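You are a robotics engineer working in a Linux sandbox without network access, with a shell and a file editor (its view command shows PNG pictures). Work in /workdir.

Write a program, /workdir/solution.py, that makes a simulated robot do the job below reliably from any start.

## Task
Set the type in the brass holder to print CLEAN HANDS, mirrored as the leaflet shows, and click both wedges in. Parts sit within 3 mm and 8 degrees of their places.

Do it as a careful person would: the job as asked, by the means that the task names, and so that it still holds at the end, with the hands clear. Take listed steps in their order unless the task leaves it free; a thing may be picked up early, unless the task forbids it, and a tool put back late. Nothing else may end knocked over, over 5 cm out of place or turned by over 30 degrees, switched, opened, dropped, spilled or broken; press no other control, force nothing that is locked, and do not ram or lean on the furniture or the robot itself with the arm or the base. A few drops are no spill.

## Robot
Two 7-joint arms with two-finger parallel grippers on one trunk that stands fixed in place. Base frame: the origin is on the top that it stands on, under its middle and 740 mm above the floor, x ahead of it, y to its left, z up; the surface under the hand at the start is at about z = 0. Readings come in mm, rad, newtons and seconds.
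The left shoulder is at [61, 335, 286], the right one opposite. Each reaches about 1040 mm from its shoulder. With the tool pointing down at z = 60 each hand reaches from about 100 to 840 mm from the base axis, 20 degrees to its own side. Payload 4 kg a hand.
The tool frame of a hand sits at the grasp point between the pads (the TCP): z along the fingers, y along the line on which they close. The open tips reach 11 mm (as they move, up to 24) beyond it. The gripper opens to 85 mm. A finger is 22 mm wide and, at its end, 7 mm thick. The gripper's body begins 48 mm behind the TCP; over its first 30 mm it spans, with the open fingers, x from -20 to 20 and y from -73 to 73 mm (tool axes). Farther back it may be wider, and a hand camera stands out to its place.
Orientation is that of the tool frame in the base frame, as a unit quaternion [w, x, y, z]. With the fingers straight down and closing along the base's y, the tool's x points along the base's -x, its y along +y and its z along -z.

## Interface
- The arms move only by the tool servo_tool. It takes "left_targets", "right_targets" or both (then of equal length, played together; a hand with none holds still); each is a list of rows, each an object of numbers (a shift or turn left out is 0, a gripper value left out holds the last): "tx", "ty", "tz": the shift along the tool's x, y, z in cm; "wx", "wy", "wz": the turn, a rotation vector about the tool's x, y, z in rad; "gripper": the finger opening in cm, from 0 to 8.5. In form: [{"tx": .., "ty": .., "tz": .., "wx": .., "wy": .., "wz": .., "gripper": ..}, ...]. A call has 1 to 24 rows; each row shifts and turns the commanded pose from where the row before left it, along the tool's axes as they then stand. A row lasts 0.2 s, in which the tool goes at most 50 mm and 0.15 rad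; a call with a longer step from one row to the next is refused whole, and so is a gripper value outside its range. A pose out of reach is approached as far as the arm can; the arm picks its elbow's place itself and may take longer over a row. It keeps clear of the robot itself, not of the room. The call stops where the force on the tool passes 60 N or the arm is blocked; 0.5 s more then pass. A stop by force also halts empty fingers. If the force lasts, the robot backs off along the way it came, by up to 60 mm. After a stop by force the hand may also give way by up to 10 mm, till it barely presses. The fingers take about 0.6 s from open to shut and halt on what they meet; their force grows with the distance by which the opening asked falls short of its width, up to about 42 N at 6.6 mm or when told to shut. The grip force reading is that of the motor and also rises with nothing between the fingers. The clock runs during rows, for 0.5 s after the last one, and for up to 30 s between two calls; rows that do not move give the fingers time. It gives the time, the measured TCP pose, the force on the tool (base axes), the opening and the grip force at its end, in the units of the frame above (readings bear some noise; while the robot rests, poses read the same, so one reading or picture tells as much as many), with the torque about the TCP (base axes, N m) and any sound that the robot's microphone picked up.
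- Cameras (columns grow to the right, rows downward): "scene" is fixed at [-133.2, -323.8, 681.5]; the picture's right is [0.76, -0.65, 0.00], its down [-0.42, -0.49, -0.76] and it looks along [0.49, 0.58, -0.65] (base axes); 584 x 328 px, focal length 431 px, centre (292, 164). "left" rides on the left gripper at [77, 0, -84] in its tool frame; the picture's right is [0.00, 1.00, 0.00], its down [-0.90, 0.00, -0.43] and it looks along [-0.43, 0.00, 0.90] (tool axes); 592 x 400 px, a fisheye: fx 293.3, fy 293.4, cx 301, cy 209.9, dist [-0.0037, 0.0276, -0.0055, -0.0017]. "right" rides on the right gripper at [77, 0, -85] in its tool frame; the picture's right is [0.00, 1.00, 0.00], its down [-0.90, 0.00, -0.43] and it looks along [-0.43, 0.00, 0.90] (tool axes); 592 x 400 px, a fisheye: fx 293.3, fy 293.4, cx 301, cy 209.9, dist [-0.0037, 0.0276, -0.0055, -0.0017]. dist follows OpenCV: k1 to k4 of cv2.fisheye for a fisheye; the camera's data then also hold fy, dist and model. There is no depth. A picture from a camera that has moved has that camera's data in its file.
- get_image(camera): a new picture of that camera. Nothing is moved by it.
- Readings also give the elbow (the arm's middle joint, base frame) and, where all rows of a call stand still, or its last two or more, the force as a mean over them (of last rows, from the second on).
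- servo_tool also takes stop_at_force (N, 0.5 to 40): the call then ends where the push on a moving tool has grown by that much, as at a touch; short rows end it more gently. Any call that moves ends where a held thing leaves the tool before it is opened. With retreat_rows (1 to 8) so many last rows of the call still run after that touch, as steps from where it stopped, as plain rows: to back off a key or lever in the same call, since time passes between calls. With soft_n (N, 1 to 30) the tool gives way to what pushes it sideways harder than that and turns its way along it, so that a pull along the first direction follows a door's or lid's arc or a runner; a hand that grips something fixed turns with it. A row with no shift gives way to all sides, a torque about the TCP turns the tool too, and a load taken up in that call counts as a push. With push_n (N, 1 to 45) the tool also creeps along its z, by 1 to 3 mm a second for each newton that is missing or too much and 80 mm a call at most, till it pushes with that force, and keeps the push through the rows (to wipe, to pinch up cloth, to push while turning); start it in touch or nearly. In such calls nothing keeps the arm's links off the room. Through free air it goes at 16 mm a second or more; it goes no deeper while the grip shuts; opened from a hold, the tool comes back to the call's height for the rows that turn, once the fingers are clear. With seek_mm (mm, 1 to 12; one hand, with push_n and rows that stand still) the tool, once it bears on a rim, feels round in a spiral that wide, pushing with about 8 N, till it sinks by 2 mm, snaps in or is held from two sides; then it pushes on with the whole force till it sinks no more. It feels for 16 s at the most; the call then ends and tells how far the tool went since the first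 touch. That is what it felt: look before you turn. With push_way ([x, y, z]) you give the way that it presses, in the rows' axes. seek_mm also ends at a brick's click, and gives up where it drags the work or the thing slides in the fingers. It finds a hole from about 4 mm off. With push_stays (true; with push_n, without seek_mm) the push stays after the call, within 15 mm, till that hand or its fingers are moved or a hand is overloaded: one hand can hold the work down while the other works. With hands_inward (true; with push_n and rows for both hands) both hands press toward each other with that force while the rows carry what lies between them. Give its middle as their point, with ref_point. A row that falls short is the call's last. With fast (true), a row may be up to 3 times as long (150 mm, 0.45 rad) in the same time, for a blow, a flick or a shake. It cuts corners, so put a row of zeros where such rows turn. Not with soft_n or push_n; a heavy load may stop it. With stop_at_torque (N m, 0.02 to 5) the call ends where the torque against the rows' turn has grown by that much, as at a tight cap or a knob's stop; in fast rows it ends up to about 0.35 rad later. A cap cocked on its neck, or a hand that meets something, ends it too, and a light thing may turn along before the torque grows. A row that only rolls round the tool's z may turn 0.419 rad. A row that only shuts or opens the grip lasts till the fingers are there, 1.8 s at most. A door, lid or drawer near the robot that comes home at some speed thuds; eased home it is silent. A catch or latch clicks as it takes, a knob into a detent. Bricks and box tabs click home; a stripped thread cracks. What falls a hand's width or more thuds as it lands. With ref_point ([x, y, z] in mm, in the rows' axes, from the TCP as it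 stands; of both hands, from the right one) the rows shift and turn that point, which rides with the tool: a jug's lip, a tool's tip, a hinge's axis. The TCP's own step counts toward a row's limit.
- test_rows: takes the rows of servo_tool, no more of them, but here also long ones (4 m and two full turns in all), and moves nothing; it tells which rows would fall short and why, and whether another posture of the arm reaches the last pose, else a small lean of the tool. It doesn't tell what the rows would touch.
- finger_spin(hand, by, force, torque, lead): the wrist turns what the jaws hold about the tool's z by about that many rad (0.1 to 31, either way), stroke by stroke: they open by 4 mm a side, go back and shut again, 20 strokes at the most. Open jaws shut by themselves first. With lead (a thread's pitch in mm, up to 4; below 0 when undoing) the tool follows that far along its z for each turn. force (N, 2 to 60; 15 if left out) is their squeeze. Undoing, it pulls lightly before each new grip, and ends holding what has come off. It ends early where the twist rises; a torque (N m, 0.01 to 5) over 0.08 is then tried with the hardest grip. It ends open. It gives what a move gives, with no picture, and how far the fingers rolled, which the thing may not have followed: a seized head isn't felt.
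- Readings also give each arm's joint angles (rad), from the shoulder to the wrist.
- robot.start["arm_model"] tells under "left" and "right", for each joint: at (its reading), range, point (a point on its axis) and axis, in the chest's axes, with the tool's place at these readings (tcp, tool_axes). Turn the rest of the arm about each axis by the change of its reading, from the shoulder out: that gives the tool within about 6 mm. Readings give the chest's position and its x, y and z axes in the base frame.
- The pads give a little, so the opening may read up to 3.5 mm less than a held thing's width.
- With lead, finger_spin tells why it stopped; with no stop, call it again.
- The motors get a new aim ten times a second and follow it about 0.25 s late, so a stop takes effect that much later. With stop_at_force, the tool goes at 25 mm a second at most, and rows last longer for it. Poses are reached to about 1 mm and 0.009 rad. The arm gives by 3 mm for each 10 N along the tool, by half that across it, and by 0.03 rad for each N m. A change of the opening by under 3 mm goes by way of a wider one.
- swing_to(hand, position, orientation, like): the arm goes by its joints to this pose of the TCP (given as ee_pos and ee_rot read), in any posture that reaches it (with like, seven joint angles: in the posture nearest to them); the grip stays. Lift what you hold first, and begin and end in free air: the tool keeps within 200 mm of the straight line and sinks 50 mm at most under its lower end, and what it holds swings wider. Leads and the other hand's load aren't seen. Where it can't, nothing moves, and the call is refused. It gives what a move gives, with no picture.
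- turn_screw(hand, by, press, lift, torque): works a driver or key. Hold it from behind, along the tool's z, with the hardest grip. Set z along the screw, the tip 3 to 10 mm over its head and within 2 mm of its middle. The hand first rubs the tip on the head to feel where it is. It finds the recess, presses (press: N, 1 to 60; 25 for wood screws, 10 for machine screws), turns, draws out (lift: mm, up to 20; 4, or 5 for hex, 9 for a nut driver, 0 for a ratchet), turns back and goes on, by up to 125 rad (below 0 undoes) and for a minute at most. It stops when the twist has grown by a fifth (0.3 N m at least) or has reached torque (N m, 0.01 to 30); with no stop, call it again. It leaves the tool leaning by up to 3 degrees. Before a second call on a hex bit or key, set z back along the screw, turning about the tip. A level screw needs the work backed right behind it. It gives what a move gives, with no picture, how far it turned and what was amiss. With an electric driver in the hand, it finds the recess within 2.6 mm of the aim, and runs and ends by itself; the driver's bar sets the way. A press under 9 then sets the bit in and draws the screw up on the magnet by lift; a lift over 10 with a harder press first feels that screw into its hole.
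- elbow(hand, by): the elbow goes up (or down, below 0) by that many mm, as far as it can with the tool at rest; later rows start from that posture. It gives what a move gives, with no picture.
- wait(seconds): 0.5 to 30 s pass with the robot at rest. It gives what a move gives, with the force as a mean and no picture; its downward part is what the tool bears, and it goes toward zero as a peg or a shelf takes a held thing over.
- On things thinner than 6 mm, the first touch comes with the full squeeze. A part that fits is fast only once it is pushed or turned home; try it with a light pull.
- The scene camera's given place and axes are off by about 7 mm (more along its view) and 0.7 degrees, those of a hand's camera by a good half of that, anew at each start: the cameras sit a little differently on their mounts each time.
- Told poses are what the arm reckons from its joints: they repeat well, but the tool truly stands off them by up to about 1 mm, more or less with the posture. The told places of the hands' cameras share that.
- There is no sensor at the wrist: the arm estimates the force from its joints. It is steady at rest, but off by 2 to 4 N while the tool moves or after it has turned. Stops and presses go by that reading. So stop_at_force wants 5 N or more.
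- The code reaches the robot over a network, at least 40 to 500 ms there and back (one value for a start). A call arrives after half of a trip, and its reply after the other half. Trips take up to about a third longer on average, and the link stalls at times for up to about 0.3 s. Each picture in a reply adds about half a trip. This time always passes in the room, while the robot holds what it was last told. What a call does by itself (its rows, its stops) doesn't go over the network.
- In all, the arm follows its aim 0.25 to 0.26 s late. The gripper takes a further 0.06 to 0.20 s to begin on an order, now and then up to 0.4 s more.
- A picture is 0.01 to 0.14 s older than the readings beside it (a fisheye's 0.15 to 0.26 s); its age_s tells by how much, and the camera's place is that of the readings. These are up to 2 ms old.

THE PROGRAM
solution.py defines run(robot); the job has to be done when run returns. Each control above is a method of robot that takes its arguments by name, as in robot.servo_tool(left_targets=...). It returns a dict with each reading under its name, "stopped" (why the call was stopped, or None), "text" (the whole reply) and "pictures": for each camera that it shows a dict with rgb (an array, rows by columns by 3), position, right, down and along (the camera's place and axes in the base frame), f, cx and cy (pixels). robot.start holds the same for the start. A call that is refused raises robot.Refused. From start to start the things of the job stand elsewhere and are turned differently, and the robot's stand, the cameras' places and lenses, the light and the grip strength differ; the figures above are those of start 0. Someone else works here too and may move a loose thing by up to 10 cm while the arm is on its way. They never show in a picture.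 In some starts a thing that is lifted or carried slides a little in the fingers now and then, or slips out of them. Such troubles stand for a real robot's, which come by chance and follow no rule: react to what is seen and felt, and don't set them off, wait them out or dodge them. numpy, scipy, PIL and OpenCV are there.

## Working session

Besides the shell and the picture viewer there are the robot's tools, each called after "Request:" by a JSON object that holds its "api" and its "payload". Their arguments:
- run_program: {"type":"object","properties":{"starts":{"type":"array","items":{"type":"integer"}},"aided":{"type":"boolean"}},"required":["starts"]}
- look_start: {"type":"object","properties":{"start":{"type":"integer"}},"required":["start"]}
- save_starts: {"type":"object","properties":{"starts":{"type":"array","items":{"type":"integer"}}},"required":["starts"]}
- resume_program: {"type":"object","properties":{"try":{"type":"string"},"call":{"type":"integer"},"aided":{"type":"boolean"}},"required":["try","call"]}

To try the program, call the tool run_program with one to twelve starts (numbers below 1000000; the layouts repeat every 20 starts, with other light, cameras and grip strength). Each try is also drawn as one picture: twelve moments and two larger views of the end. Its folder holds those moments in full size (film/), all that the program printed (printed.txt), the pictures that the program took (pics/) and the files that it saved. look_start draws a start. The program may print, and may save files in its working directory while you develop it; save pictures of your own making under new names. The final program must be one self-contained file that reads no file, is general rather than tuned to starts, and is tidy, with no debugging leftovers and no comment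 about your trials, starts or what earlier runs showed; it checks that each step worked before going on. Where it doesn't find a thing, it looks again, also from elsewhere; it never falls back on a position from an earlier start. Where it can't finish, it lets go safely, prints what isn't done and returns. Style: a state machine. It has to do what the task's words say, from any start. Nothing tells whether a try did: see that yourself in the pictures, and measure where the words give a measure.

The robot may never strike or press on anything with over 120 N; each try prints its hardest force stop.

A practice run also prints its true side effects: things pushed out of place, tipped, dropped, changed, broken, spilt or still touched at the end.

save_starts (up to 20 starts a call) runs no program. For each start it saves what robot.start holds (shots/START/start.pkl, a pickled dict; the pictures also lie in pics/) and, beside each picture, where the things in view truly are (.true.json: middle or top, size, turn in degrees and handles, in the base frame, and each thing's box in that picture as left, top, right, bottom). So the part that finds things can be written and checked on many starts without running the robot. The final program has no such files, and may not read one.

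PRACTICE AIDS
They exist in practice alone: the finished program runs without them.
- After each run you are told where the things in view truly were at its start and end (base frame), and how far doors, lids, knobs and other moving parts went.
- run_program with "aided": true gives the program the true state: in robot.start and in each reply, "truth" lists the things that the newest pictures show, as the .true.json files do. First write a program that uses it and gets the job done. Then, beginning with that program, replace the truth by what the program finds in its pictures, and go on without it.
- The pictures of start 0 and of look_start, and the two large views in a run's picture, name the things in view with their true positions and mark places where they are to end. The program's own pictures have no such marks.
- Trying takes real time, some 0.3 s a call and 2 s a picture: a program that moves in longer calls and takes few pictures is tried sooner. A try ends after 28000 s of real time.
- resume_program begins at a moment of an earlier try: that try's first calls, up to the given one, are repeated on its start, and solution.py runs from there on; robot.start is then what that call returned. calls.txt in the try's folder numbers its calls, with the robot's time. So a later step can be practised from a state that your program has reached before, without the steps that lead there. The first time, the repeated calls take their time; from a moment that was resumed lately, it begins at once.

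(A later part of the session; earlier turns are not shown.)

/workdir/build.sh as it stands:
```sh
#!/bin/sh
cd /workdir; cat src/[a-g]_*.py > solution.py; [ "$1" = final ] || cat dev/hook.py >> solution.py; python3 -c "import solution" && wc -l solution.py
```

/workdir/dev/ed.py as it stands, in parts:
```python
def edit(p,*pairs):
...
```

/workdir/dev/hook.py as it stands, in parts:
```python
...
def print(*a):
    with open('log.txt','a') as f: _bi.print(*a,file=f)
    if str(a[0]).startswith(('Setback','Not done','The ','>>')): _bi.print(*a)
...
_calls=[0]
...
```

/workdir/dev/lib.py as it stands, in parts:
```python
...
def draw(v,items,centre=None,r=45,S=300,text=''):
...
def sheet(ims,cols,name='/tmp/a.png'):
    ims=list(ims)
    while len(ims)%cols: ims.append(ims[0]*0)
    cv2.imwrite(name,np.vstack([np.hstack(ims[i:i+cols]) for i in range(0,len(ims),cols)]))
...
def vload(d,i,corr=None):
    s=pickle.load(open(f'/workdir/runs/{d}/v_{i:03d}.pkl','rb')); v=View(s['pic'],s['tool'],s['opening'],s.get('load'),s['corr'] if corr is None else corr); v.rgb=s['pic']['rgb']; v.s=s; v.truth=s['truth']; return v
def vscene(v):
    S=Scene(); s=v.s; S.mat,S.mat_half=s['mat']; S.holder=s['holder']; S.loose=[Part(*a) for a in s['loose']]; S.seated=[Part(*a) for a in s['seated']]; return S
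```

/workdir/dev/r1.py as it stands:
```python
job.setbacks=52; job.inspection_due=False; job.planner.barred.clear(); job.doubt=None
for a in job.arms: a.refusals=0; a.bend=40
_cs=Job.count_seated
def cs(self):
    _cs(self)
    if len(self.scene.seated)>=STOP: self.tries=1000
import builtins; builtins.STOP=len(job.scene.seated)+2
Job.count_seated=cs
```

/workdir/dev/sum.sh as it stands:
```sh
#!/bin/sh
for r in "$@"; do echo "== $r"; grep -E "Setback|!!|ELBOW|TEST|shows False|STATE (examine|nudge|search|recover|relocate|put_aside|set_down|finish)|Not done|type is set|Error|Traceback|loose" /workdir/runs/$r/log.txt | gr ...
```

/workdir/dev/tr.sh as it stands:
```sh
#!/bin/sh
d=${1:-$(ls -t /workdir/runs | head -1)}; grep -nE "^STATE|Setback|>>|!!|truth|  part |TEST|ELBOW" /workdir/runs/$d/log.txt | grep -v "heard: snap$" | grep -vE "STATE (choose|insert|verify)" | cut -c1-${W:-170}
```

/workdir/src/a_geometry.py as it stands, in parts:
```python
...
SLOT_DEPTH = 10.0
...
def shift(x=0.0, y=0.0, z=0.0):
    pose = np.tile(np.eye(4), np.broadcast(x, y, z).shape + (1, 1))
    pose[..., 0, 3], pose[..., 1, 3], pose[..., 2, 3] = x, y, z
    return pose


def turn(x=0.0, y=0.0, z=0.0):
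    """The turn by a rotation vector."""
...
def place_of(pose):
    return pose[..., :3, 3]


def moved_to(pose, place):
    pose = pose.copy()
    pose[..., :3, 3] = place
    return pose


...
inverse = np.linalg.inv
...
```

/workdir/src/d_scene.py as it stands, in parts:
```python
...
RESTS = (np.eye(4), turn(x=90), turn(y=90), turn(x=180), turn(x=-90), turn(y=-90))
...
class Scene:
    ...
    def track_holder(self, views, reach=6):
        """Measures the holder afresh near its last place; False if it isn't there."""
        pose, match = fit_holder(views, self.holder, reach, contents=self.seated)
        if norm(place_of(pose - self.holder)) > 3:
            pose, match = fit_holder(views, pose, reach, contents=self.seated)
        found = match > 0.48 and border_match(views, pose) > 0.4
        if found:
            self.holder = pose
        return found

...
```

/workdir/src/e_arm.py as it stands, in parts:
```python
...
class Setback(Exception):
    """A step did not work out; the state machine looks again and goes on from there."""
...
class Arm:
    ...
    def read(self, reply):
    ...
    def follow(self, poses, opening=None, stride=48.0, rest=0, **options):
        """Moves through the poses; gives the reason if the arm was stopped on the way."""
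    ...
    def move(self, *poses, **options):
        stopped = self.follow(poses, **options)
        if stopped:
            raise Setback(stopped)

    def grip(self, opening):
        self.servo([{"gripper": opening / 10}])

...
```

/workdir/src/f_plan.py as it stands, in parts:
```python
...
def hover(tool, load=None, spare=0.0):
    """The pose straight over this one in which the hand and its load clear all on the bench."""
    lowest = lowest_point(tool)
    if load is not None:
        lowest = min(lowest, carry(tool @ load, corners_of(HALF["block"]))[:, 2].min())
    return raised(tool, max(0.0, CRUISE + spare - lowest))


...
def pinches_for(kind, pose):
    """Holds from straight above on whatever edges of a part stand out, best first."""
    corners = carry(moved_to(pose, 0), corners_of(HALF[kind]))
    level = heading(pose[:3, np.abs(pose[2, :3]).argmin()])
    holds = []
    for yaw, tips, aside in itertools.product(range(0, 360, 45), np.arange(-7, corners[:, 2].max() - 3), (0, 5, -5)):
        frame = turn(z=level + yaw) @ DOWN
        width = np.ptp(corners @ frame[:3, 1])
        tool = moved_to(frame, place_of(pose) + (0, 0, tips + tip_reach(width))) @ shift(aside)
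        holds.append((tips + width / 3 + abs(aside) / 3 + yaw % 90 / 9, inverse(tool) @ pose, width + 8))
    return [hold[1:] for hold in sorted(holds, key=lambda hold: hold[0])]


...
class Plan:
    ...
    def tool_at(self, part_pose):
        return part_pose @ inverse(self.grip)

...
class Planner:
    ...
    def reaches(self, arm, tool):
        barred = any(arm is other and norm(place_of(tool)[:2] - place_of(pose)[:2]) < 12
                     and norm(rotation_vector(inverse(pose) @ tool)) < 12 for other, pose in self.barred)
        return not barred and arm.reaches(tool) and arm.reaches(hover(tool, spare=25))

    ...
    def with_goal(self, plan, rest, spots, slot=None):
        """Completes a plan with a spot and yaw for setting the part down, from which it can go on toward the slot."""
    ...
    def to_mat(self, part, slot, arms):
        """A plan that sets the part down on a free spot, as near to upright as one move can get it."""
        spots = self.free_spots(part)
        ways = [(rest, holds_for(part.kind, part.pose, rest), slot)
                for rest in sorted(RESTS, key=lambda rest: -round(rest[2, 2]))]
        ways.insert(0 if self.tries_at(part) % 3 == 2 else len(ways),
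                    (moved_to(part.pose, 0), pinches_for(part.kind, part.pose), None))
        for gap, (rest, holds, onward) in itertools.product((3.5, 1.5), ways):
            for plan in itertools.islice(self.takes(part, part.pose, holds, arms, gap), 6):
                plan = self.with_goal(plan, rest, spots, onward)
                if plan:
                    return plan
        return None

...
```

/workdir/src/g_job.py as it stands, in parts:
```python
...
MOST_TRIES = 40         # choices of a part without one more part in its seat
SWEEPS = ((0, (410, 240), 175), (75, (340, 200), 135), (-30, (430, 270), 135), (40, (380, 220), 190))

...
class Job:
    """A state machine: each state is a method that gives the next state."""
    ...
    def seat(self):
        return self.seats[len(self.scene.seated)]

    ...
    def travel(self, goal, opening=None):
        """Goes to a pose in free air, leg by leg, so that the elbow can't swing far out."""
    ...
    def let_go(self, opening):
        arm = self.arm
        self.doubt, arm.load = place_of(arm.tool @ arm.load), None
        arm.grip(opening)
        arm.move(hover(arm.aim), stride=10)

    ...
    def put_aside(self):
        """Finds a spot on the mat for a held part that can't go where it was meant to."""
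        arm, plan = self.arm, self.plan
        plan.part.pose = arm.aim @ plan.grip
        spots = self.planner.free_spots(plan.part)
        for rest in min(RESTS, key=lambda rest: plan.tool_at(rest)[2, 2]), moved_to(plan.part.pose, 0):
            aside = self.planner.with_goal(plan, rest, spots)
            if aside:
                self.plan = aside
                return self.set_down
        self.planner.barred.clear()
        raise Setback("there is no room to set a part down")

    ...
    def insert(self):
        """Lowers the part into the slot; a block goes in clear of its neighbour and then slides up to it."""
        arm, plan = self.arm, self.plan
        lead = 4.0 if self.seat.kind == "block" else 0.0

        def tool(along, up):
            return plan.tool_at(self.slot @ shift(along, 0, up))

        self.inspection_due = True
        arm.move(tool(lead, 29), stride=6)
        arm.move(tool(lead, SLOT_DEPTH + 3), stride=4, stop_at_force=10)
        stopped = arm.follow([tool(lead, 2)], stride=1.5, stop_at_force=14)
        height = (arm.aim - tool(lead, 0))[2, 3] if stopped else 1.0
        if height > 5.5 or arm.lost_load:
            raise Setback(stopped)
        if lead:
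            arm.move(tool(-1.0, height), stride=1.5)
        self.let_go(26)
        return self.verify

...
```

View /workdir/runs/027_start23/film.png

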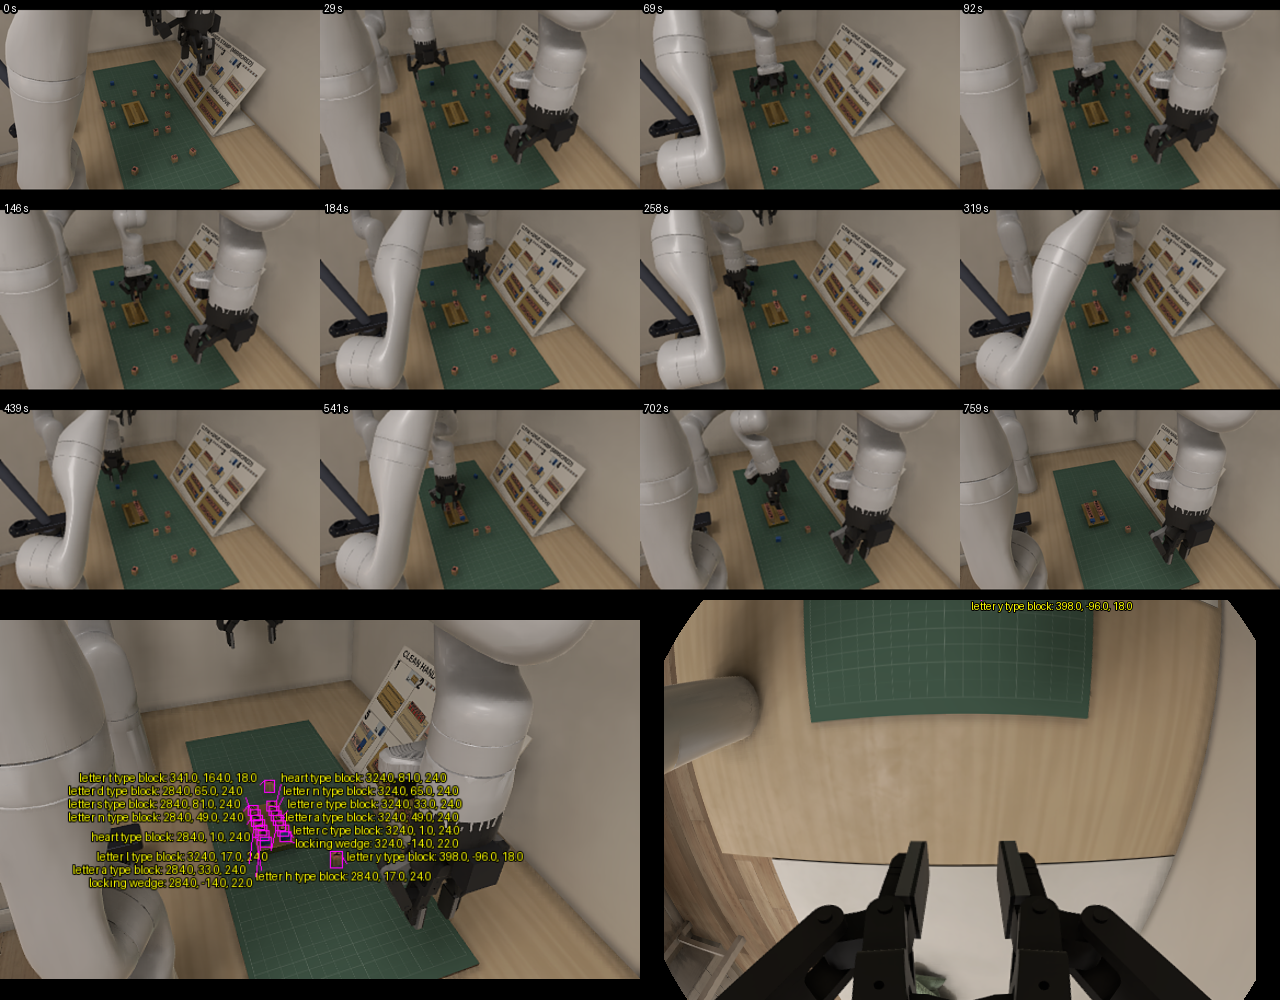

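```bash
cd /workdir; W=170 dev/sum.sh 027_start23 027_start24 027_start21 027_start20 | grep -v "loose"; grep -n -B12 -A8 "stopped in row 4" runs/027_start23/log.txt | grep -v loose | cut -c1-170 | head -70
```

```text
== 027_start23
STATE examine call 118 t 157 2 ('A', [457.0, 172.0, 18.0])
STATE set_down call 149 t 196 2 ('A', [456.0, 173.0, 18.0])
    !! left 244.4 left hand out of reach, approached as far as the arm can: row 1
    ELBOW left [238. 417. 657.] [168. 314. 692.] [-0.1  0.  -0.3]
    !! right 301.2 stopped in row 9 (right hand): the held thing left the tool; the commanded pose is now the measured one
Setback: the part slipped out
STATE recover call 230 t 301 4 ('L', [451.0, 88.0, 18.0])
STATE examine call 295 t 375 6 ('wedge', [262.0, 272.0, 16.0])
STATE set_down call 320 t 405 6 ('wedge', [262.0, 273.0, 16.0])
STATE examine call 326 t 414 6 ('wedge', [280.0, 235.0, 16.0])
STATE examine call 503 t 635 13 ('wedge', [476.0, 258.0, 16.0])
    !! left 672.6 stopped in row 4 (left hand): the force on the tool changed by as much as was asked; the commanded pose now lies on the row's line, as far along as the 
Setback: stopped in row 4 (left hand): the force on the tool changed by as much as was asked; the commanded pose now lies on the row's line, as far along as the tool got
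STATE recover call 532 t 673 13 ('wedge', [475.0, 258.0, 16.0])
    !! left 680.2 stopped in row 4 (left hand): the force on the tool changed by as much as was asked; the commanded pose now lies on the row's line, as far along as the 
Setback: stopped in row 4 (left hand): the force on the tool changed by as much as was asked; the commanded pose now lies on the row's line, as far along as the tool got
STATE recover call 539 t 680 13 ('wedge', [475.0, 258.0, 16.0])
STATE put_aside call 541 t 683 13 ('wedge', [475.0, 258.0, 16.0])
STATE set_down call 541 t 683 13 ('wedge', [475.0, 258.0, 16.0])
STATE examine call 555 t 701 13 ('wedge', [280.0, -105.0, 16.0])
STATE finish call 602 t 752 14 ('wedge', [281.0, -104.0, 16.0])
The type is set and both wedges have clicked in.
2
== 027_start24
STATE examine call 232 t 324 6 ('wedge', [327.0, 29.0, 16.0])
STATE examine call 288 t 400 8 ('D', [192.0, 273.0, 18.0])
    !! left 416.0 left hand out of reach, approached as far as the arm can: row 1
    ELBOW left [280. 450. 624.] [232. 347. 670.] [-0.1  0.  -0.4]
    !! left 425.4 left hand out of reach, approached as far as the arm can: row 1
    ELBOW left [254. 505. 616.] [226. 388. 668.] [0.1 0.  0. ]
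STATE set_down call 314 t 441 8 ('D', [192.0, 274.0, 18.0])
STATE examine call 329 t 462 8 ('D', [191.0, 244.0, 18.0])
STATE set_down call 352 t 494 8 ('D', [191.0, 245.0, 18.0])
STATE examine call 400 t 561 10 ('A', [246.0, 289.0, 18.0])
STATE set_down call 421 t 589 10 ('A', [247.0, 290.0, 18.0])
STATE examine call 475 t 670 12 (None, [116.0, 109.0, 8.0])
STATE set_down call 496 t 702 12 (None, [118.0, 111.0, 8.0])
STATE examine call 502 t 712 12 (None, [189.0, 204.0, 14.0])
STATE set_down call 525 t 746 12 (None, [190.0, 204.0, 14.0])
STATE examine call 533 t 761 12 (None, [209.0, 224.0, 18.0])
STATE examine call 579 t 821 13 ('wedge', [325.0, 408.0, 16.0])
    !! right 829.1 right hand out of reach, approached as far as the arm can: row 1
    ELBOW right [ 134. -485.  670.] [  87. -367.  704.] [0.2 0.5 0.2]
    !! left 838.5 left hand out of reach, approached as far as the arm can: row 1
    ELBOW left [201. 393. 677.] [201. 393. 677.] [ 0.1 -0.1 -0.1]
    !! left 845.7 left hand out of reach, approached as far as the arm can: row 1
    ELBOW left [187. 463. 664.] [191. 446. 669.] [ 0.1 -0.1  0.1]
    !! left 850.8 left hand out of reach, approached as far as the arm can: row 1
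    ELBOW left [188. 464. 664.] [195. 435. 670.] [-0.3  0.1 -0.4]
STATE set_down call 610 t 866 13 ('wedge', [325.0, 409.0, 16.0])
STATE examine call 616 t 876 13 ('wedge', [348.0, 425.0, 16.0])
STATE finish call 663 t 936 14 ('wedge', [348.0, 424.0, 16.0])
The type is set and both wedges have clicked in.
2
== 027_start21
    !! left 189.4 stopped in row 10 (left hand): the held thing left the tool; the commanded pose is now the measured one
Setback: the part slipped out
STATE recover call 147 t 189 2 ('A', [436.0, 218.0, 18.0])
    !! left 206.5 left hand out of reach, approached as far as the arm can: row 1
    ELBOW left [322. 460. 589.] [220. 293. 673.] [0.2 0.4 0.1]
STATE examine call 242 t 306 5 ('C', [211.0, 249.0, 18.0])
STATE set_down call 261 t 327 5 ('C', [210.0, 250.0, 18.0])
STATE examine call 304 t 380 6 ('wedge', [478.0, 136.0, 16.0])
STATE examine call 364 t 445 8 ('D', [500.0, 89.0, 18.0])
STATE set_down call 391 t 476 8 ('D', [497.0, 89.0, 18.0])
STATE examine call 441 t 532 10 (None, [423.0, -64.0, 21.0])
STATE examine call 461 t 552 10 ('A', [421.0, -62.0, 18.0])
STATE set_down call 486 t 580 10 ('A', [422.0, -62.0, 18.0])
STATE examine call 563 t 666 13 ('wedge', [217.0, 181.0, 16.0])
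STATE finish call 616 t 722 14 ('wedge', [217.0, 181.0, 16.0])
The type is set and both wedges have clicked in.
2
== 027_start20
    !! left 168.7 left hand out of reach, approached as far as the arm can: row 1
    ELBOW left [312. 379. 619.] [238. 288. 665.] [ 0.1 -0.1  0. ]
    !! left 179.5 stopped in row 7 (left hand): the held thing left the tool; the commanded pose is now the measured one
Setback: the part slipped out
STATE recover call 147 t 180 3 ('E', [411.0, 376.0, 18.0])
    !! left 235.8 stopped in row 9 (left hand): the held thing left the tool; the commanded pose is now the measured one
Setback: the part slipped out
STATE recover call 200 t 236 4 ('L', [458.0, 112.0, 18.0])
STATE examine call 244 t 282 5 ('C', [228.0, 397.0, 18.0])
STATE set_down call 263 t 302 5 ('C', [229.0, 399.0, 18.0])
    !! left 324.9 stopped in row 9 (left hand): the held thing left the tool; the commanded pose is now the measured one
Setback: the part slipped out
STATE recover call 280 t 325 5 ('C', [321.0, 435.0, 18.0])
STATE examine call 305 t 353 5 (None, [304.0, 219.0, 11.0])
    !! left 359.7 left hand out of reach, approached as far as the arm can: row 1
    ELBOW left [191. 247. 677.] [191. 247. 677.] [-0.2  0.2 -0.2]
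    !! left 362.7 left hand out of reach, approached as far as the arm can: row 1
    ELBOW left [194. 259. 678.] [194. 259. 678.] [ 0.1 -0.1  0. ]
    !! left 366.3 left hand out of reach, approached as far as the arm can: row 1
    ELBOW left [213. 303. 677.] [212. 303. 677.] [ 0.  -0.1  0.2]
    !! left 374.8 left hand out of reach, approached as far as the arm can: row 1
    ELBOW left [219. 315. 675.] [219. 315. 675.] [ 0.  -0.1  0. ]
    !! left 379.2 left hand out of reach, approached as far as the arm can: row 1
    ELBOW left [227. 395. 666.] [223. 367. 672.] [-0.1  0.2  0.1]
    !! left 383.4 left hand out of reach, approached as far as the arm can: row 1
    ELBOW left [245. 437. 648.] [256. 391. 653.] [-0.4  0.1 -0.8]
STATE set_down call 334 t 392 5 (None, [306.0, 212.0, 14.0])
    !! left 398.5 left hand out of reach, approached as far as the arm can: row 1
    ELBOW left [155. 255. 689.] [155. 256. 689.] [-0.2 -0.1  0. ]
STATE examine call 357 t 419 5 (None, [170.0, 5.0, 9.0])
STATE set_down call 378 t 446 5 (None, [170.0, 4.0, 9.0])
STATE examine call 384 t 454 5 (None, [240.0, -6.0, 15.0])
STATE set_down call 407 t 482 5 (None, [239.0, -6.0, 15.0])
STATE examine call 415 t 494 5 (None, [280.0, -6.0, 18.0])
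STATE examine call 432 t 510 5 (None, [280.0, 254.0, 14.0])
    !! left 514.0 left hand out of reach, approached as far as the arm can: row 1
    ELBOW left [182. 257. 682.] [182. 256. 682.] [ 0.4 -0.2  0.4]
    !! left 528.5 left hand out of reach, approached as far as the arm can: row 1
    ELBOW left [245. 429. 650.] [245. 409. 656.] [ 0.  -0.1  0. ]
STATE set_down call 457 t 540 5 (None, [281.0, 252.0, 14.0])
    !! left 544.2 left hand out of reach, approached as far as the arm can: row 1
    ELBOW left [250. 549. 591.] [262. 528. 597.] [-0.2  0.3  0.2]
    !! left 548.8 left hand out of reach, approached as far as the arm can: row 1
    ELBOW left [266. 596. 538.] [313. 501. 575.] [0.  0.1 0. ]
STATE examine call 469 t 558 5 (None, [440.0, 274.0, 18.0])
STATE examine call 511 t 600 6 ('wedge', [256.0, -83.0, 16.0])
    !! right 780.1 stopped in row 8 (right hand): the held thing left the tool; the commanded pose is now the measured one
Setback: the part slipped out
STATE recover call 670 t 780 12 ('heart', [281.0, -7.0, 18.0])
STATE examine call 720 t 831 13 ('wedge', [459.0, 196.0, 16.0])
STATE finish call 769 t 888 14 ('wedge', [460.0, 196.0, 16.0])
The type is set and both wedges have clicked in.
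2
507-    part wedge [ 474.6  258.    16.    -0.    -0.  -150.3] 0.85
508-STATE grasp call 521 t 657 13 ('wedge', [475.0, 258.0, 16.0])
509-    mv l 658.3 [480.2 261.2  58.4] e [-0.4 -0.6  0.4] [-0.2 -0.1 -0. ] F [-0. -1.  0.] w 30.8
510-    mv l 660.0 [480.2 261.2  42.4] e [ 0.1  0.2 -0.2] [-0.1 -0.  -0. ] F [-1.  2.  1.] w 30.4
511-    mv l 663.9 [480.2 261.3  85.2] e [0.5 0.  0.2] [-0.1 -0.   0.1] F [ 0. -2.  0.] w 18.0
512-STATE bring call 525 t 664 13 ('wedge', [475.0, 258.0, 16.0])
513-    mv l 666.9 [358.3  85.3  85.2] e [-0.1  0.9  0.3] [ 0.1  0.1 -0.1] F [ 0. -1. -0.] w 18.0 j [  8  38 -45 115  39  44 -32] [  35. -186.] el [314 301 620]
514-    mv l 669.2 [285.1 -20.2  85.2] e [ 0.  -0.7  0.5] [ 0.1 -0.1  0.2] F [-0.  2.  1.] w 18.0 j [ 23  45 -54 109  47  52 -11] [  38. -212.] el [335 223 586]
515-    pic 84 left bring
516-    held d [ 0.79 -0.24  0.14] [ 0.   0.8 -0.2] match 0.82 holder [304.7  35.4  20.6  -0.   -0.  -90. ]
517-STATE insert call 530 t 669 13 ('wedge', [475.0, 258.0, 16.0])
518-    mv l 671.0 [284.4 -18.7  75.9] e [0.1 0.4 0. ] [-0.1  0.1 -0.3] F [1. 1. 1.] w 18.0
519:    !! left 672.6 stopped in row 4 (left hand): the force on the tool changed by as much as was asked; the commanded pose now lies on the row's line, as far along as 
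520-    mv l 672.6 [284.4 -18.7  59.9] e [ 0.2 -0.5 12.7] [ 0.1  0.1 -0.3] F [-1. -1. -2.] w 18.0
521:Setback: stopped in row 4 (left hand): the force on the tool changed by as much as was asked; the commanded pose now lies on the row's line, as far along as the tool 
522-STATE recover call 532 t 673 13 ('wedge', [475.0, 258.0, 16.0])
523-    mv l 675.6 [284.7 -19.2  85.3] e [ 0.2  0.5 -0.3] [-0. -0. -0.] F [-2. -2.  0.] w 18.0
524-    mat [360.   35.5   6.    0.    0.   90. ] [397. 168.] holder [304.7  35.4  20.6  -0.   -0.  -90. ] [array([ 2.3,  2.8, -9.8, -0.2, -0.1,  0.4]), array([ 0.9,  2.2
526-STATE bring call 534 t 676 13 ('wedge', [475.0, 258.0, 16.0])
527-    mv l 676.9 [284.4 -18.7  85.3] e [-0.   0.2  0.1] [0.1 0.1 0.2] F [-1. -2.  1.] w 18.0
528-    pic 85 left bring
529-    held d [ 0.02  0.1  -0.09] [ 0.   0.  -0.2] match 0.82 holder [304.5  34.8  20.8   0.    0.  -89.9]
530-STATE insert call 537 t 677 13 ('wedge', [475.0, 258.0, 16.0])
531-    mv l 678.7 [284.4 -19.2  76. ] e [-0.8  0.5 -0.7] [-0.1 -0.2 -0.1] F [-1. -1.  1.] w 18.0
532:    !! left 680.2 stopped in row 4 (left hand): the force on the tool changed by as much as was asked; the commanded pose now lies on the row's line, as far along as 
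533-    mv l 680.2 [284.4 -19.2  60. ] e [-0.1 -0.9 10.4] [-0.1 -0.2 -0.1] F [1. 0. 0.] w 18.0
534:Setback: stopped in row 4 (left hand): the force on the tool changed by as much as was asked; the commanded pose now lies on the row's line, as far along as the tool 
535-STATE recover call 539 t 680 13 ('wedge', [475.0, 258.0, 16.0])
536-    mv l 683.3 [284.7 -19.4  85.2] e [-0.1  0.3  0.2] [-0.1 -0.1  0.5] F [ 1. -1. -1.] w 18.0
537-    mat [360.   35.5   6.    0.    0.   90. ] [397. 168.] holder [304.5  34.8  20.8   0.    0.  -89.9] [array([ 2.3,  2.8, -9.8, -0.2, -0.1,  0.4]), array([ 0.9,  2.2
539-STATE put_aside call 541 t 683 13 ('wedge', [475.0, 258.0, 16.0])
540-STATE set_down call 541 t 683 13 ('wedge', [475.0, 258.0, 16.0])
541-    mv l 685.2 [ 278.8 -110.4   85.2] e [-0.6  0.1 -0.2] [0.2 0.  0. ] F [0. 1. 0.] w 18.0 j [ 33  53 -55  93  48  62  -2] [  47. -216.] el [342 154 544]
542-    mv l 687.3 [ 278.8 -110.4   52.2] e [ 0.2 -0.2 -0.1] [-0.2  0.3  0. ] F [-0. -0.  0.] w 18.0
```

```bash
cd /workdir; grep -nE "shows|held d" runs/027_start23/log.txt | cut -c1-150; cat > /tmp/t.py <<'E'
exec(open('/workdir/dev/lib.py').read())
ims=[]
for i in (80,84,85,86,87):
    v=vload('027_start23',i); S=vscene(v); items=[('holder',S.holder)]+([('wedge',v.tool@v.load)] if v.load is not None else [])
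    ims.append(draw(v,items,(284,0,30),r=75,S=400,text=f"{i} {v.s['tag']}"))
sheet(ims,3)
E
python3 /tmp/t.py
```

```text
67:    held d [-0.46 -0.75  0.39] [ 0.   1.  -0.3] match 1.2 holder [304.6  33.9  22.3   0.    0.  -89.9]
77:    shows True heart True heart 0.98 [0.4 0.3 0.  0.  0.  0. ]
90:    held d [-0.12 -0.56  0.93] [ 0.   1.4 -0. ] match 1.16 holder [304.5  33.8  22.    0.    0.  -89.9]
100:    shows True N True N 0.95 [ 0.4 -0.2  0.   0.   0.   0.1]
144:    held d [-0.54 -0.51  0.18] [ 0.1  1.6 -0.6] match 1.11 holder [304.3  34.   22.2   0.    0.  -89.8]
154:    shows True A True A 0.96 [ 0.3  0.1  0.   0.   0.  -0.1]
173:    held d [-0.81  0.79  0.1 ] [ 0.3  0.4 -0.3] match 1.14 holder [304.8  34.3  22.3   0.    0.  -89.4]
183:    shows True E True E 0.94 [ 1.2  0.2  0.   0.   0.  -0.4]
232:    held d [-1.63 -0.17  0.53] [-0.1  1.3  0.1] match 1.19 holder [304.1  34.7  22.3   0.    0.  -89.8]
242:    shows True L True L 0.97 [ 0.2 -0.2  0.   0.   0.  -0.9]
255:    held d [-0.9   0.31  0.3 ] [ 0.1  1.2 -0.2] match 1.15 holder [303.1  35.1  21.8   0.    0.  -89.5]
265:    shows True C True C 0.96 [ 0.4 -0.2  0.   0.   0.   0.3]
324:    held d [-0.47  0.42  0.08] [ 0.   1.7 -0. ] match 0.82 holder [303.8  35.4  22.3   0.    0.  -89.9]
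333:    shows True wedge True wedge 0.79 [ 1.6 -0.2  0.   0.   0.   1.8]
353:    held d [-0.7   0.22  0.38] [-0.1 -0.  -0.2] match 1.19 holder [304.3  34.7  21.5   0.    0.  -89.9]
363:    shows True S True S 0.94 [   1.2    0.2    0.    -0.    -0.  -179.5]
376:    held d [-1.02  0.5   0.53] [0.  0.4 0. ] match 1.22 holder [304.4  34.3  21.7   0.    0.  -89.8]
386:    shows True D True D 0.96 [ 0.8  0.   0.   0.   0.  -0.4]
399:    held d [-0.78  0.49  0.92] [ 0.2  1.2 -0.3] match 1.18 holder [304.4  34.4  21.9   0.    0.  -89.8]
409:    shows True N True N 0.9 [  1.7   0.    0.    0.    0.  179.9]
422:    held d [0.15 0.3  1.57] [ 0.  -0.5 -0.1] match 1.14 holder [304.3  34.7  22.2   0.    0.  -89.7]
432:    shows True A True A 0.96 [1.  0.2 0.  0.  0.  0.5]
447:    held d [0.31 0.17 0.78] [ 0.   0.3 -0.2] match 1.15 holder [304.3  35.2  21.9   0.    0.  -89.6]
457:    shows True H True H 0.96 [   1.7    0.2    0.    -0.    -0.  -179.8]
473:    held d [-1.64  0.93  0.43] [0.1 1.1 0.1] match 1.2 holder [305.1  34.4  22.3   0.    0.  -89.9]
483:    shows True heart True heart 0.96 [ 2.8  0.1  0.   0.   0.  -0.7]
516:    held d [ 0.79 -0.24  0.14] [ 0.   0.8 -0.2] match 0.82 holder [304.7  35.4  20.6  -0.   -0.  -90. ]
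529:    held d [ 0.02  0.1  -0.09] [ 0.   0.  -0.2] match 0.82 holder [304.5  34.8  20.8   0.    0.  -89.9]
576:    held d [-0.95  0.83  0.04] [0.1 0.7 0.2] match 0.86 holder [305.1  33.9  22.8   0.    0.  -89.8]
585:    shows True wedge True wedge 0.77 [   1.7   -0.2    0.    -0.    -0.  -179.9]
```

View /tmp/a.png

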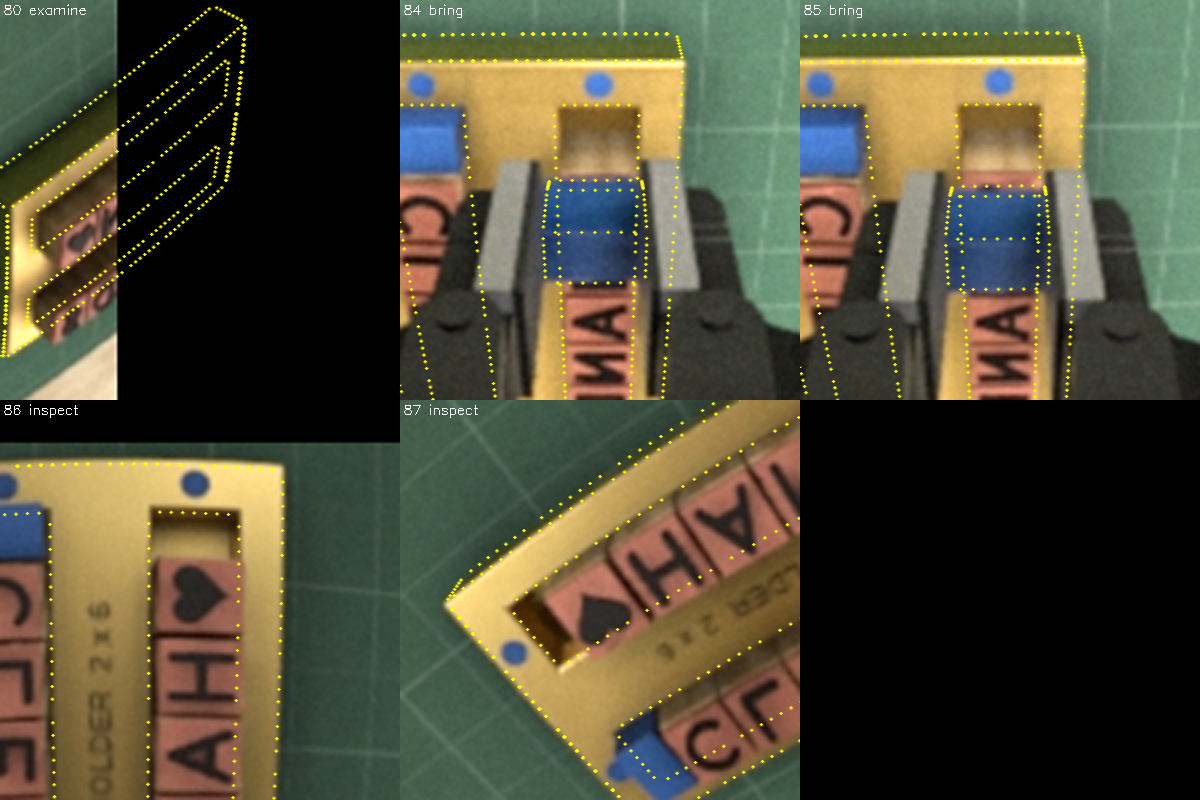

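```bash
cd /workdir; python3 - <<'E'
import sys; sys.path.insert(0,'dev'); from ed import edit
edit('src/g_job.py',
(('''        """Lowers the part into the slot; a block goes''','''        self.let_go(26)'''),
'''        """Lowers the part clear of its neighbour and slides it up to it: a block in the slot, a wedge above the rim."""
        arm, plan = self.arm, self.plan
        block = self.seat.kind == "block"
        entry = LEAD if block else 0.3

        def tool(along, up):
            return plan.tool_at(self.slot @ shift(along, 0, up))

        self.inspection_due = True
        arm.move(tool(LEAD, 29), stride=6)
        arm.move(tool(LEAD, SLOT_DEPTH + 3), stride=4, stop_at_force=10)
        if not block:
            arm.move(tool(entry, SLOT_DEPTH + 3), stride=1.5)
        stopped = arm.follow([tool(entry, 2)], stride=1.5, stop_at_force=14)
        height = (arm.aim - tool(entry, 0))[2, 3] if stopped else 1.0
        if height > 5.5 or arm.lost_load:
            raise Setback(stopped)
        if block:
            arm.move(tool(-1.3, height), stride=1.5)
'''),
('''SWEEPS = (''','''LEAD = 4.0              # how far from its neighbour in the row a part is lowered
SWEEPS = ('''),
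('''        for rest in min(RESTS, key=lambda rest: plan.tool_at(rest)[2, 2]), moved_to(plan.part.pose, 0):
            aside = self.planner.with_goal(plan, rest, spots)
''','''        rests = min(RESTS, key=lambda rest: plan.tool_at(rest)[2, 2]), moved_to(plan.part.pose, 0)
        for rise, rest in itertools.product((0, 6), rests):
            aside = self.planner.with_goal(plan, rest, [spot + (0, 0, rise) for spot in spots])
'''))
edit('src/d_scene.py',('''        """Measures the holder afresh near its last place; False if it isn't there."""
''','''        """Measures the holder afresh near its last place; False if it isn't there."""
        if not views:
            return False
'''))
E
sed -n '/def insert/,/def verify/p' src/g_job.py; cat dev/ed.py
cat > dev/slips.py <<'E'
import sys,re,glob
for f in sorted(glob.glob('/workdir/runs/*/log.txt')):
    L=open(f).read().split('\n'); st=None; mv=[]; mk=False
    for i,l in enumerate(L):
        if l.startswith('STATE'): st=l; mv=[]; mk=False
        if 'monkey drop' in l: mk=True
        if l.startswith('    mv'): mv.append(l)
        if 'slipped out' in l and not mk:
            row=re.findall(r'row (\d+)',' '.join(L[i-2:i])); m=mv[-1] if mv else ''
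            print(f.split('/')[-2],st.split()[1],st.split("(")[-1][:28],'move',len(mv),'row',row,m[4:75])
E
python3 dev/slips.py
```

```text
    def insert(self):
        """Lowers the part clear of its neighbour and slides it up to it: a block in the slot, a wedge above the rim."""
        arm, plan = self.arm, self.plan
        block = self.seat.kind == "block"
        entry = LEAD if block else 0.3

        def tool(along, up):
            return plan.tool_at(self.slot @ shift(along, 0, up))

        self.inspection_due = True
        arm.move(tool(LEAD, 29), stride=6)
        arm.move(tool(LEAD, SLOT_DEPTH + 3), stride=4, stop_at_force=10)
        if not block:
            arm.move(tool(entry, SLOT_DEPTH + 3), stride=1.5)
        stopped = arm.follow([tool(entry, 2)], stride=1.5, stop_at_force=14)
        height = (arm.aim - tool(entry, 0))[2, 3] if stopped else 1.0
        if height > 5.5 or arm.lost_load:
            raise Setback(stopped)
        if block:
            arm.move(tool(-1.3, height), stride=1.5)
        self.let_go(26)
        return self.verify

    def verify(self):
def edit(p,*pairs):
    p='/workdir/'+p; s=open(p).read()
    for a,b in pairs:
        if isinstance(a,tuple):
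            i=s.index(a[0]); j=s.index(a[1],i) if a[1] else len(s); s=s[:i]+b+s[j:]
        else:
            assert s.count(a)==1,(p,a,s.count(a)); s=s.replace(a,b)
    open(p,'w').write(s)
018_start15 bring 'A', [384.0, -272.0, 18.0]) move 1 row ['8'] mv r 387.2 [233.9 -21.9  83.8] e [-1.9 -0.2  0.4] [-0.4  0.2  0. ] F [ 
018_start7 bring 'wedge', [185.0, 176.0, 16.0 move 1 row [] mv r 326.9 [273.3  30.5  84.6] e [-0.1  0.3 -0.1] [0.1 0.1 0. ] F [-2. 
018_start7 set_down 'S', [202.0, -108.0, 18.0]) move 2 row ['7'] mv l 445.7 [228.6 -75.5  50.6] e [ 0.1 -0.6  3.4] [-0.   0.1 -0.1] F [ 
018_start7 bring 'A', [315.0, -186.0, 18.0]) move 1 row ['7'] mv l 562.0 [233.7  79.3  83.8] e [ 22.8 -74.5  -1. ] [ -0.2  -0.3 -11.2
025_start17 set_down None, [324.0, 44.0, 24.0]) move 1 row ['4'] mv l 230.1 [400.1  75.3  82.3] e [-28.5 -10.9   0.3] [-0.1 -0.1 -7.6] F
026_start3 grasp 'wedge', [279.0, -105.0, 16. move 3 row [] mv l 1600.5 [ 278.1 -111.2   85.6] e [ 0.1 -1.   0.2] [0.2 0.3 0.2] F [
026_start5 grasp 'H', [418.0, 137.0, 18.0]) move 3 row [] mv r 1380.7 [420.4 133.3  83.6] e [ 0.3 -0.4  0.7] [ 0.1 -0.2  0.1] F [
027_start20 bring 'E', [411.0, 376.0, 18.0]) move 1 row ['7'] mv l 179.5 [324.8 127.1  83.9] e [-0.9 -0.5 -0.2] [ 0.5 -0.2 -0.4] F [-
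027_start20 bring 'L', [458.0, 112.0, 18.0]) move 1 row ['9'] mv l 235.8 [325.1 111.1  83.8] e [12.3 -0.2 -0.7] [ 0.  -0.5  4.6] F [ 
027_start20 bring 'C', [321.0, 435.0, 18.0]) move 1 row ['9'] mv l 324.9 [325.3  95.6  83.6] e [ 0.3 -1.1  1.1] [-0.2 -0.   0.1] F [-
027_start20 bring 'heart', [281.0, -7.0, 18.0] move 1 row ['8'] mv r 780.1 [282.9  41.   84.4] e [  0.2 -16.2   0.6] [ 0.1 -0.1 27.2] F
027_start21 bring 'A', [436.0, 218.0, 18.0]) move 1 row ['10'] mv l 189.4 [388.4 144.8  84.2] e [ 4.7  9.6 -0.5] [ 0.1 -0.1  8.7] F [ 
027_start23 grasp 'L', [451.0, 88.0, 18.0]) move 3 row ['9'] mv r 301.2 [448.5  92.1  84.5] e [-0.3 -0.1 -0.9] [0.1 0.2 0. ] F [-1. 
```

```bash
cd /workdir; python3 - <<'E'
import sys; sys.path.insert(0,'dev'); from ed import edit
edit('src/f_plan.py',
('''    for yaw, tips, aside in itertools.product(range(0, 360, 45), np.arange(-7, corners[:, 2].max() - 3), (0, 5, -5)):
''','''    heights = np.arange(corners[:, 2].max() - 1.5, -7.5, -1)
    for yaw, tips, aside in itertools.product(range(0, 360, 45), heights, (0, 5, -5)):
'''),
('itertools.product((3.5, 1.5), ways)','itertools.product((3.5, 1.5, 0.1), ways)'))
E
cat > dev/r2.py <<'E'
exec(open('/workdir/dev/r1.py').read())
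builtins.STOP=len(job.scene.seated)+1; job.setbacks=48
cfg=eval(open('/workdir/dev/drop.txt').read())
a=job.arm; a.read(robot.wait(seconds=.5))
goal=job.scene.holder@shift(*cfg['at'])@turn(z=cfg.get('yaw',0))
t=job.plan.tool_at(goal); t=hover(t,a.load); job.travel(t)
if 'lean' in cfg:
    c=place_of(t@a.load); t=shift(*c)@moved_to(job.scene.holder,0)@turn(*cfg['lean'])@inverse(moved_to(job.scene.holder,0))@shift(*-c)@t; t=hover(t,a.load); a.move(t,stride=10)
a.grip(40); a.grip(0); print('>> dropped',cfg)
E
./build.sh; grep -nE "STATE bring" runs/027_start22/log.txt | cut -c1-100
```

```text
1878 solution.py
64:STATE bring call 87 t 128 0 ('heart', [206.0, 30.0, 18.0])
89:STATE bring call 110 t 155 1 ('N', [436.0, 189.0, 18.0])
113:STATE bring call 131 t 178 2 ('A', [425.0, 112.0, 18.0])
138:STATE bring call 154 t 206 3 ('E', [403.0, 356.0, 18.0])
162:STATE bring call 175 t 232 4 ('L', [395.0, 50.0, 18.0])
186:STATE bring call 196 t 257 5 ('C', [470.0, 315.0, 18.0])
234:STATE bring call 247 t 318 6 ('wedge', [356.0, -58.0, 16.0])
264:STATE bring call 273 t 348 7 ('S', [456.0, -158.0, 18.0])
288:STATE bring call 294 t 373 8 ('D', [417.0, 9.0, 18.0])
312:STATE bring call 315 t 398 9 ('N', [445.0, -78.0, 18.0])
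339:STATE bring call 342 t 431 10 ('A', [239.0, -182.0, 18.0])
368:STATE bring call 373 t 470 11 ('H', [207.0, 157.0, 18.0])
391:STATE bring call 392 t 491 12 ('heart', [461.0, -28.0, 18.0])
433:STATE bring call 432 t 541 13 ('wedge', [200.0, 123.0, 16.0])
```

```bash
cd /workdir; echo "027_start22 373 r2.py recover" > dev/resume.txt; echo "dict(at=(-25,0,12),yaw=0,lean=(0,50,0))" > dev/drop.txt
```

```text
(no output)
```

Request:
{"api": "resume_program", "payload": {"try": "027_start22", "call": 373, "aided": true}}

```text
start 22: the program ran to its end; ended at 680 s after 148 calls; force stops 0; side effects: none; picture: runs/028_start22/film.png
truly, at the start (base frame, mm): heart type block middle [462.0, -27.0, 18.0], turned -133.0 degrees; letter n type block middle [446.0, -78.0, 18.0], turned 157.0 degrees; letter a type block middle [425.0, 111.0, 18.0], turned 89.0 degrees; letter e type block middle [404.0, 356.0, 18.0], turned 53.0 degrees; letter l type block middle [396.0, 49.0, 18.0], turned -50.0 degrees; letter c type block middle [471.0, 315.0, 18.0], turned 51.0 degrees; letter s type block middle [457.0, -158.0, 18.0], turned -12.0 degrees; letter d type block middle [417.0, 10.0, 18.0], turned -23.0 degrees; letter n type block middle [437.0, 188.0, 18.0], turned -175.0 degrees; letter a type block middle [239.0, -182.0, 18.0], turned 69.0 degrees; letter h type block middle [208.0, 159.0, 18.0], turned -69.0 degrees; heart type block middle [206.0, 30.0, 18.0], turned 168.0 degrees; locking wedge middle [201.0, 124.0, 16.0], turned -131.0 degrees; locking wedge middle [357.0, -57.0, 16.0], turned -146.0 degrees; letter y type block middle [398.0, -46.0, 18.0], turned -87.0 degrees; letter t type block middle [341.0, 214.0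, 18.0], turned -90.0 degrees
truly, at the end (base frame, mm): heart type block middle [462.0, -27.0, 18.0], turned -133.0 degrees; letter n type block middle [284.0, 99.0, 24.0], turned -90.0 degrees; letter a type block middle [324.0, 99.0, 24.0], turned -90.0 degrees; letter e type block middle [324.0, 83.0, 24.0], turned -90.0 degrees; letter l type block middle [324.0, 67.0, 24.0], turned -90.0 degrees; letter c type block middle [324.0, 51.0, 24.0], turned -90.0 degrees; letter s type block middle [284.0, 131.0, 24.0], turned 90.0 degrees; letter d type block middle [284.0, 115.0, 24.0], turned -90.0 degrees; letter n type block middle [324.0, 115.0, 24.0], turned 90.0 degrees; letter a type block middle [284.0, 83.0, 24.0], turned -90.0 degrees; letter h type block middle [284.0, 66.0, 24.0], turned -90.0 degrees; heart type block middle [324.0, 131.0, 24.0], turned -90.0 degrees; locking wedge middle [201.0, 124.0, 16.0], turned -131.0 degrees; locking wedge middle [324.0, 36.0, 22.0], turned -90.0 degrees; letter t type block middle [341.0, 214.0, 18.0], turned -90.0 degrees; green work mat middle [359.0, 84.0, 3.0], turned -90.0 degrees
>> dropped {'at': (-25, 0, 12), 'yaw': 0, 'lean': (0, 50, 0)}
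Not done: heart in row 2
Not done: wedge in row 2
```

```bash
cd /workdir; W=150 dev/tr.sh | head -30; echo "dict(at=(-15,0,12),yaw=0,lean=(0,-48,0))" > dev/drop.txt
```

```text
3:>> dropped {'at': (-25, 0, 12), 'yaw': 0, 'lean': (0, 50, 0)}
4:STATE recover call 379 t 478 11 ('H', [207.0, 157.0, 18.0])
21:STATE inspect call 400 t 506 11 ('H', [207.0, 157.0, 18.0])
28:STATE examine call 408 t 531 11 (None, [302.0, 100.0, 30.0])
38:    part None [301.6 100.5  30.   71.7  67.7 -71.7] 0.73
39:      truth H [303.0, 102.0, 30.0] 77.0 90 est-true [-1.4 -1.5  0. ]
40:STATE grasp call 421 t 546 11 (None, [302.0, 100.0, 30.0])
47:STATE set_down call 431 t 570 11 (None, [302.0, 100.0, 30.0])
53:STATE inspect call 437 t 578 11 (None, [302.0, 100.0, 30.0])
60:STATE examine call 445 t 585 11 (None, [398.0, 105.0, 14.0])
72:    part None [398.9 105.5  14.   62.6  73.3 -62.6] 0.8
73:      truth H [400.0, 105.0, 14.0] 100.0 90 est-true [-1.1  0.5  0. ]
74:STATE grasp call 464 t 607 11 (None, [399.0, 105.0, 14.0])
81:STATE set_down call 474 t 622 11 (None, [399.0, 105.0, 14.0])
88:STATE examine call 482 t 634 11 (None, [418.0, 125.0, 18.0])
89:    !! left 636.7 left hand out of reach, approached as far as the arm can: row 1
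90:    ELBOW left [384. 504. 490.] [391. 343. 545.] [-0.4  0.3  0.3]
101:    part H [416.  124.2  18.    0.    0.   60.1] 0.95
102:      truth H [417.0, 123.0, 18.0] -121.0 0 est-true [-1.   1.2  0. ]
104:STATE approach call 500 t 654 11 ('H', [416.0, 124.0, 18.0])
107:    part H [ 416.   124.    18.    -0.    -0.  -119.9] 0.9
108:      truth H [417.0, 123.0, 18.0] -121.0 0 est-true [-1.  1.  0.]
109:STATE grasp call 503 t 656 11 ('H', [416.0, 124.0, 18.0])
113:STATE bring call 507 t 663 11 ('H', [416.0, 124.0, 18.0])
117:      truth H [283.0, 67.0, 59.0] -91.0 2 est-true [-0.2 -0.6 -1.1]
129:STATE finish call 519 t 677 12 ('H', [416.0, 124.0, 18.0])
```

Request:
{"api": "resume_program", "payload": {"try": "027_start22", "call": 373, "aided": true}}

```text
start 22: the program ran to its end; ended at 679 s after 150 calls; force stops 0; side effects: none; picture: runs/029_start22/film.png
truly, at the start (base frame, mm): heart type block middle [462.0, -27.0, 18.0], turned -133.0 degrees; letter n type block middle [446.0, -78.0, 18.0], turned 157.0 degrees; letter a type block middle [425.0, 111.0, 18.0], turned 89.0 degrees; letter e type block middle [404.0, 356.0, 18.0], turned 53.0 degrees; letter l type block middle [396.0, 49.0, 18.0], turned -50.0 degrees; letter c type block middle [471.0, 315.0, 18.0], turned 51.0 degrees; letter s type block middle [457.0, -158.0, 18.0], turned -12.0 degrees; letter d type block middle [417.0, 10.0, 18.0], turned -23.0 degrees; letter n type block middle [437.0, 188.0, 18.0], turned -175.0 degrees; letter a type block middle [239.0, -182.0, 18.0], turned 69.0 degrees; letter h type block middle [208.0, 159.0, 18.0], turned -69.0 degrees; heart type block middle [206.0, 30.0, 18.0], turned 168.0 degrees; locking wedge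 middle [201.0, 124.0, 16.0], turned -131.0 degrees; locking wedge middle [357.0, -57.0, 16.0], turned -146.0 degrees; letter y type block middle [398.0, -46.0, 18.0], turned -87.0 degrees; letter t type block middle [341.0, 214.0, 18.0], turned -90.0 degrees
truly, at the end (base frame, mm): heart type block middle [462.0, -27.0, 18.0], turned -133.0 degrees; letter n type block middle [284.0, 99.0, 24.0], turned -90.0 degrees; letter a type block middle [324.0, 99.0, 24.0], turned -90.0 degrees; letter e type block middle [324.0, 83.0, 24.0], turned -90.0 degrees; letter l type block middle [324.0, 67.0, 24.0], turned -90.0 degrees; letter c type block middle [324.0, 51.0, 24.0], turned -90.0 degrees; letter s type block middle [284.0, 131.0, 24.0], turned 90.0 degrees; letter d type block middle [284.0, 115.0, 24.0], turned -90.0 degrees; letter n type block middle [324.0, 115.0, 24.0], turned 90.0 degrees; letter a type block middle [284.0, 83.0, 24.0], turned -90.0 degrees; letter h type block middle [284.0, 66.0, 24.0], turned 90.0 degrees; heart type block middle [324.0, 131.0, 24.0], turned -90.0 degrees; locking wedge middle [201.0, 124.0, 16.0], turned -131.0 degrees; locking wedge middle [324.0, 36.0, 22.0], turned -90.0 degrees; letter t type block middle [341.0, 214.0, 18.0], turned -90.0 degrees; green work mat middle [359.0, 84.0, 3.0], turned -90.0 degrees
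>> dropped {'at': (-15, 0, 12), 'yaw': 0, 'lean': (0, -48, 0)}
Not done: heart in row 2
Not done: wedge in row 2
```

```bash
cd /workdir; W=150 dev/tr.sh | grep -E "truth|Setback" | head -4; cat > dev/r3.py <<'E'
exec(open('/workdir/dev/r1.py').read())
builtins.STOP=len(job.scene.seated)+1
cfg=eval(open('/workdir/dev/drop.txt').read()); _b=Job.bring; _g=np.random.default_rng()
def _bring(self):
    if cfg['n']>0 and self.seat.name==cfg['name']:
        cfg['n']-=1; self.setbacks=45; self.tries=0; self.searches=0; self.planner.barred.clear(); a=self.arm
        at=(_g.uniform(*cfg['x']),_g.uniform(*cfg['y']),12); lean=_g.normal(0,cfg.get('lean',15),2).clip(-30,30)
        t=hover(self.plan.tool_at(self.scene.holder@shift(*at)@turn(z=_g.uniform(-30,30))),a.load); c=place_of(t@a.load)
        t=hover(shift(*c)@turn(*lean)@shift(*-c)@t,a.load)
        if not a.reaches(t): t=hover(self.plan.tool_at(self.scene.holder@shift(*at)),a.load)
        self.travel(t); a.grip(40); a.grip(0); print('>> dropped',np.round(at),'call',_calls[0]); raise Setback('test drop')
    return _b(self)
_bring.__name__='bring'; Job.bring=_bring
E
echo "027_start22 247 r3.py bring" > dev/resume.txt; echo "dict(n=8,name='wedge',x=(-45,50),y=(-24,22))" > dev/drop.txt
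```

```text
38:      truth H [302.0, 109.0, 30.0] 59.0 90 est-true [-0.6 -0.7  0. ]
78:      truth H [398.0, 105.0, 14.0] -78.0 90 est-true [-1.4 -0.7  0. ]
105:      truth H [418.0, 85.0, 18.0] 138.0 0 est-true [-0.8 -1.6  0. ]
111:      truth H [418.0, 85.0, 18.0] 138.0 0 est-true [-1.1 -0.4  0. ]
```

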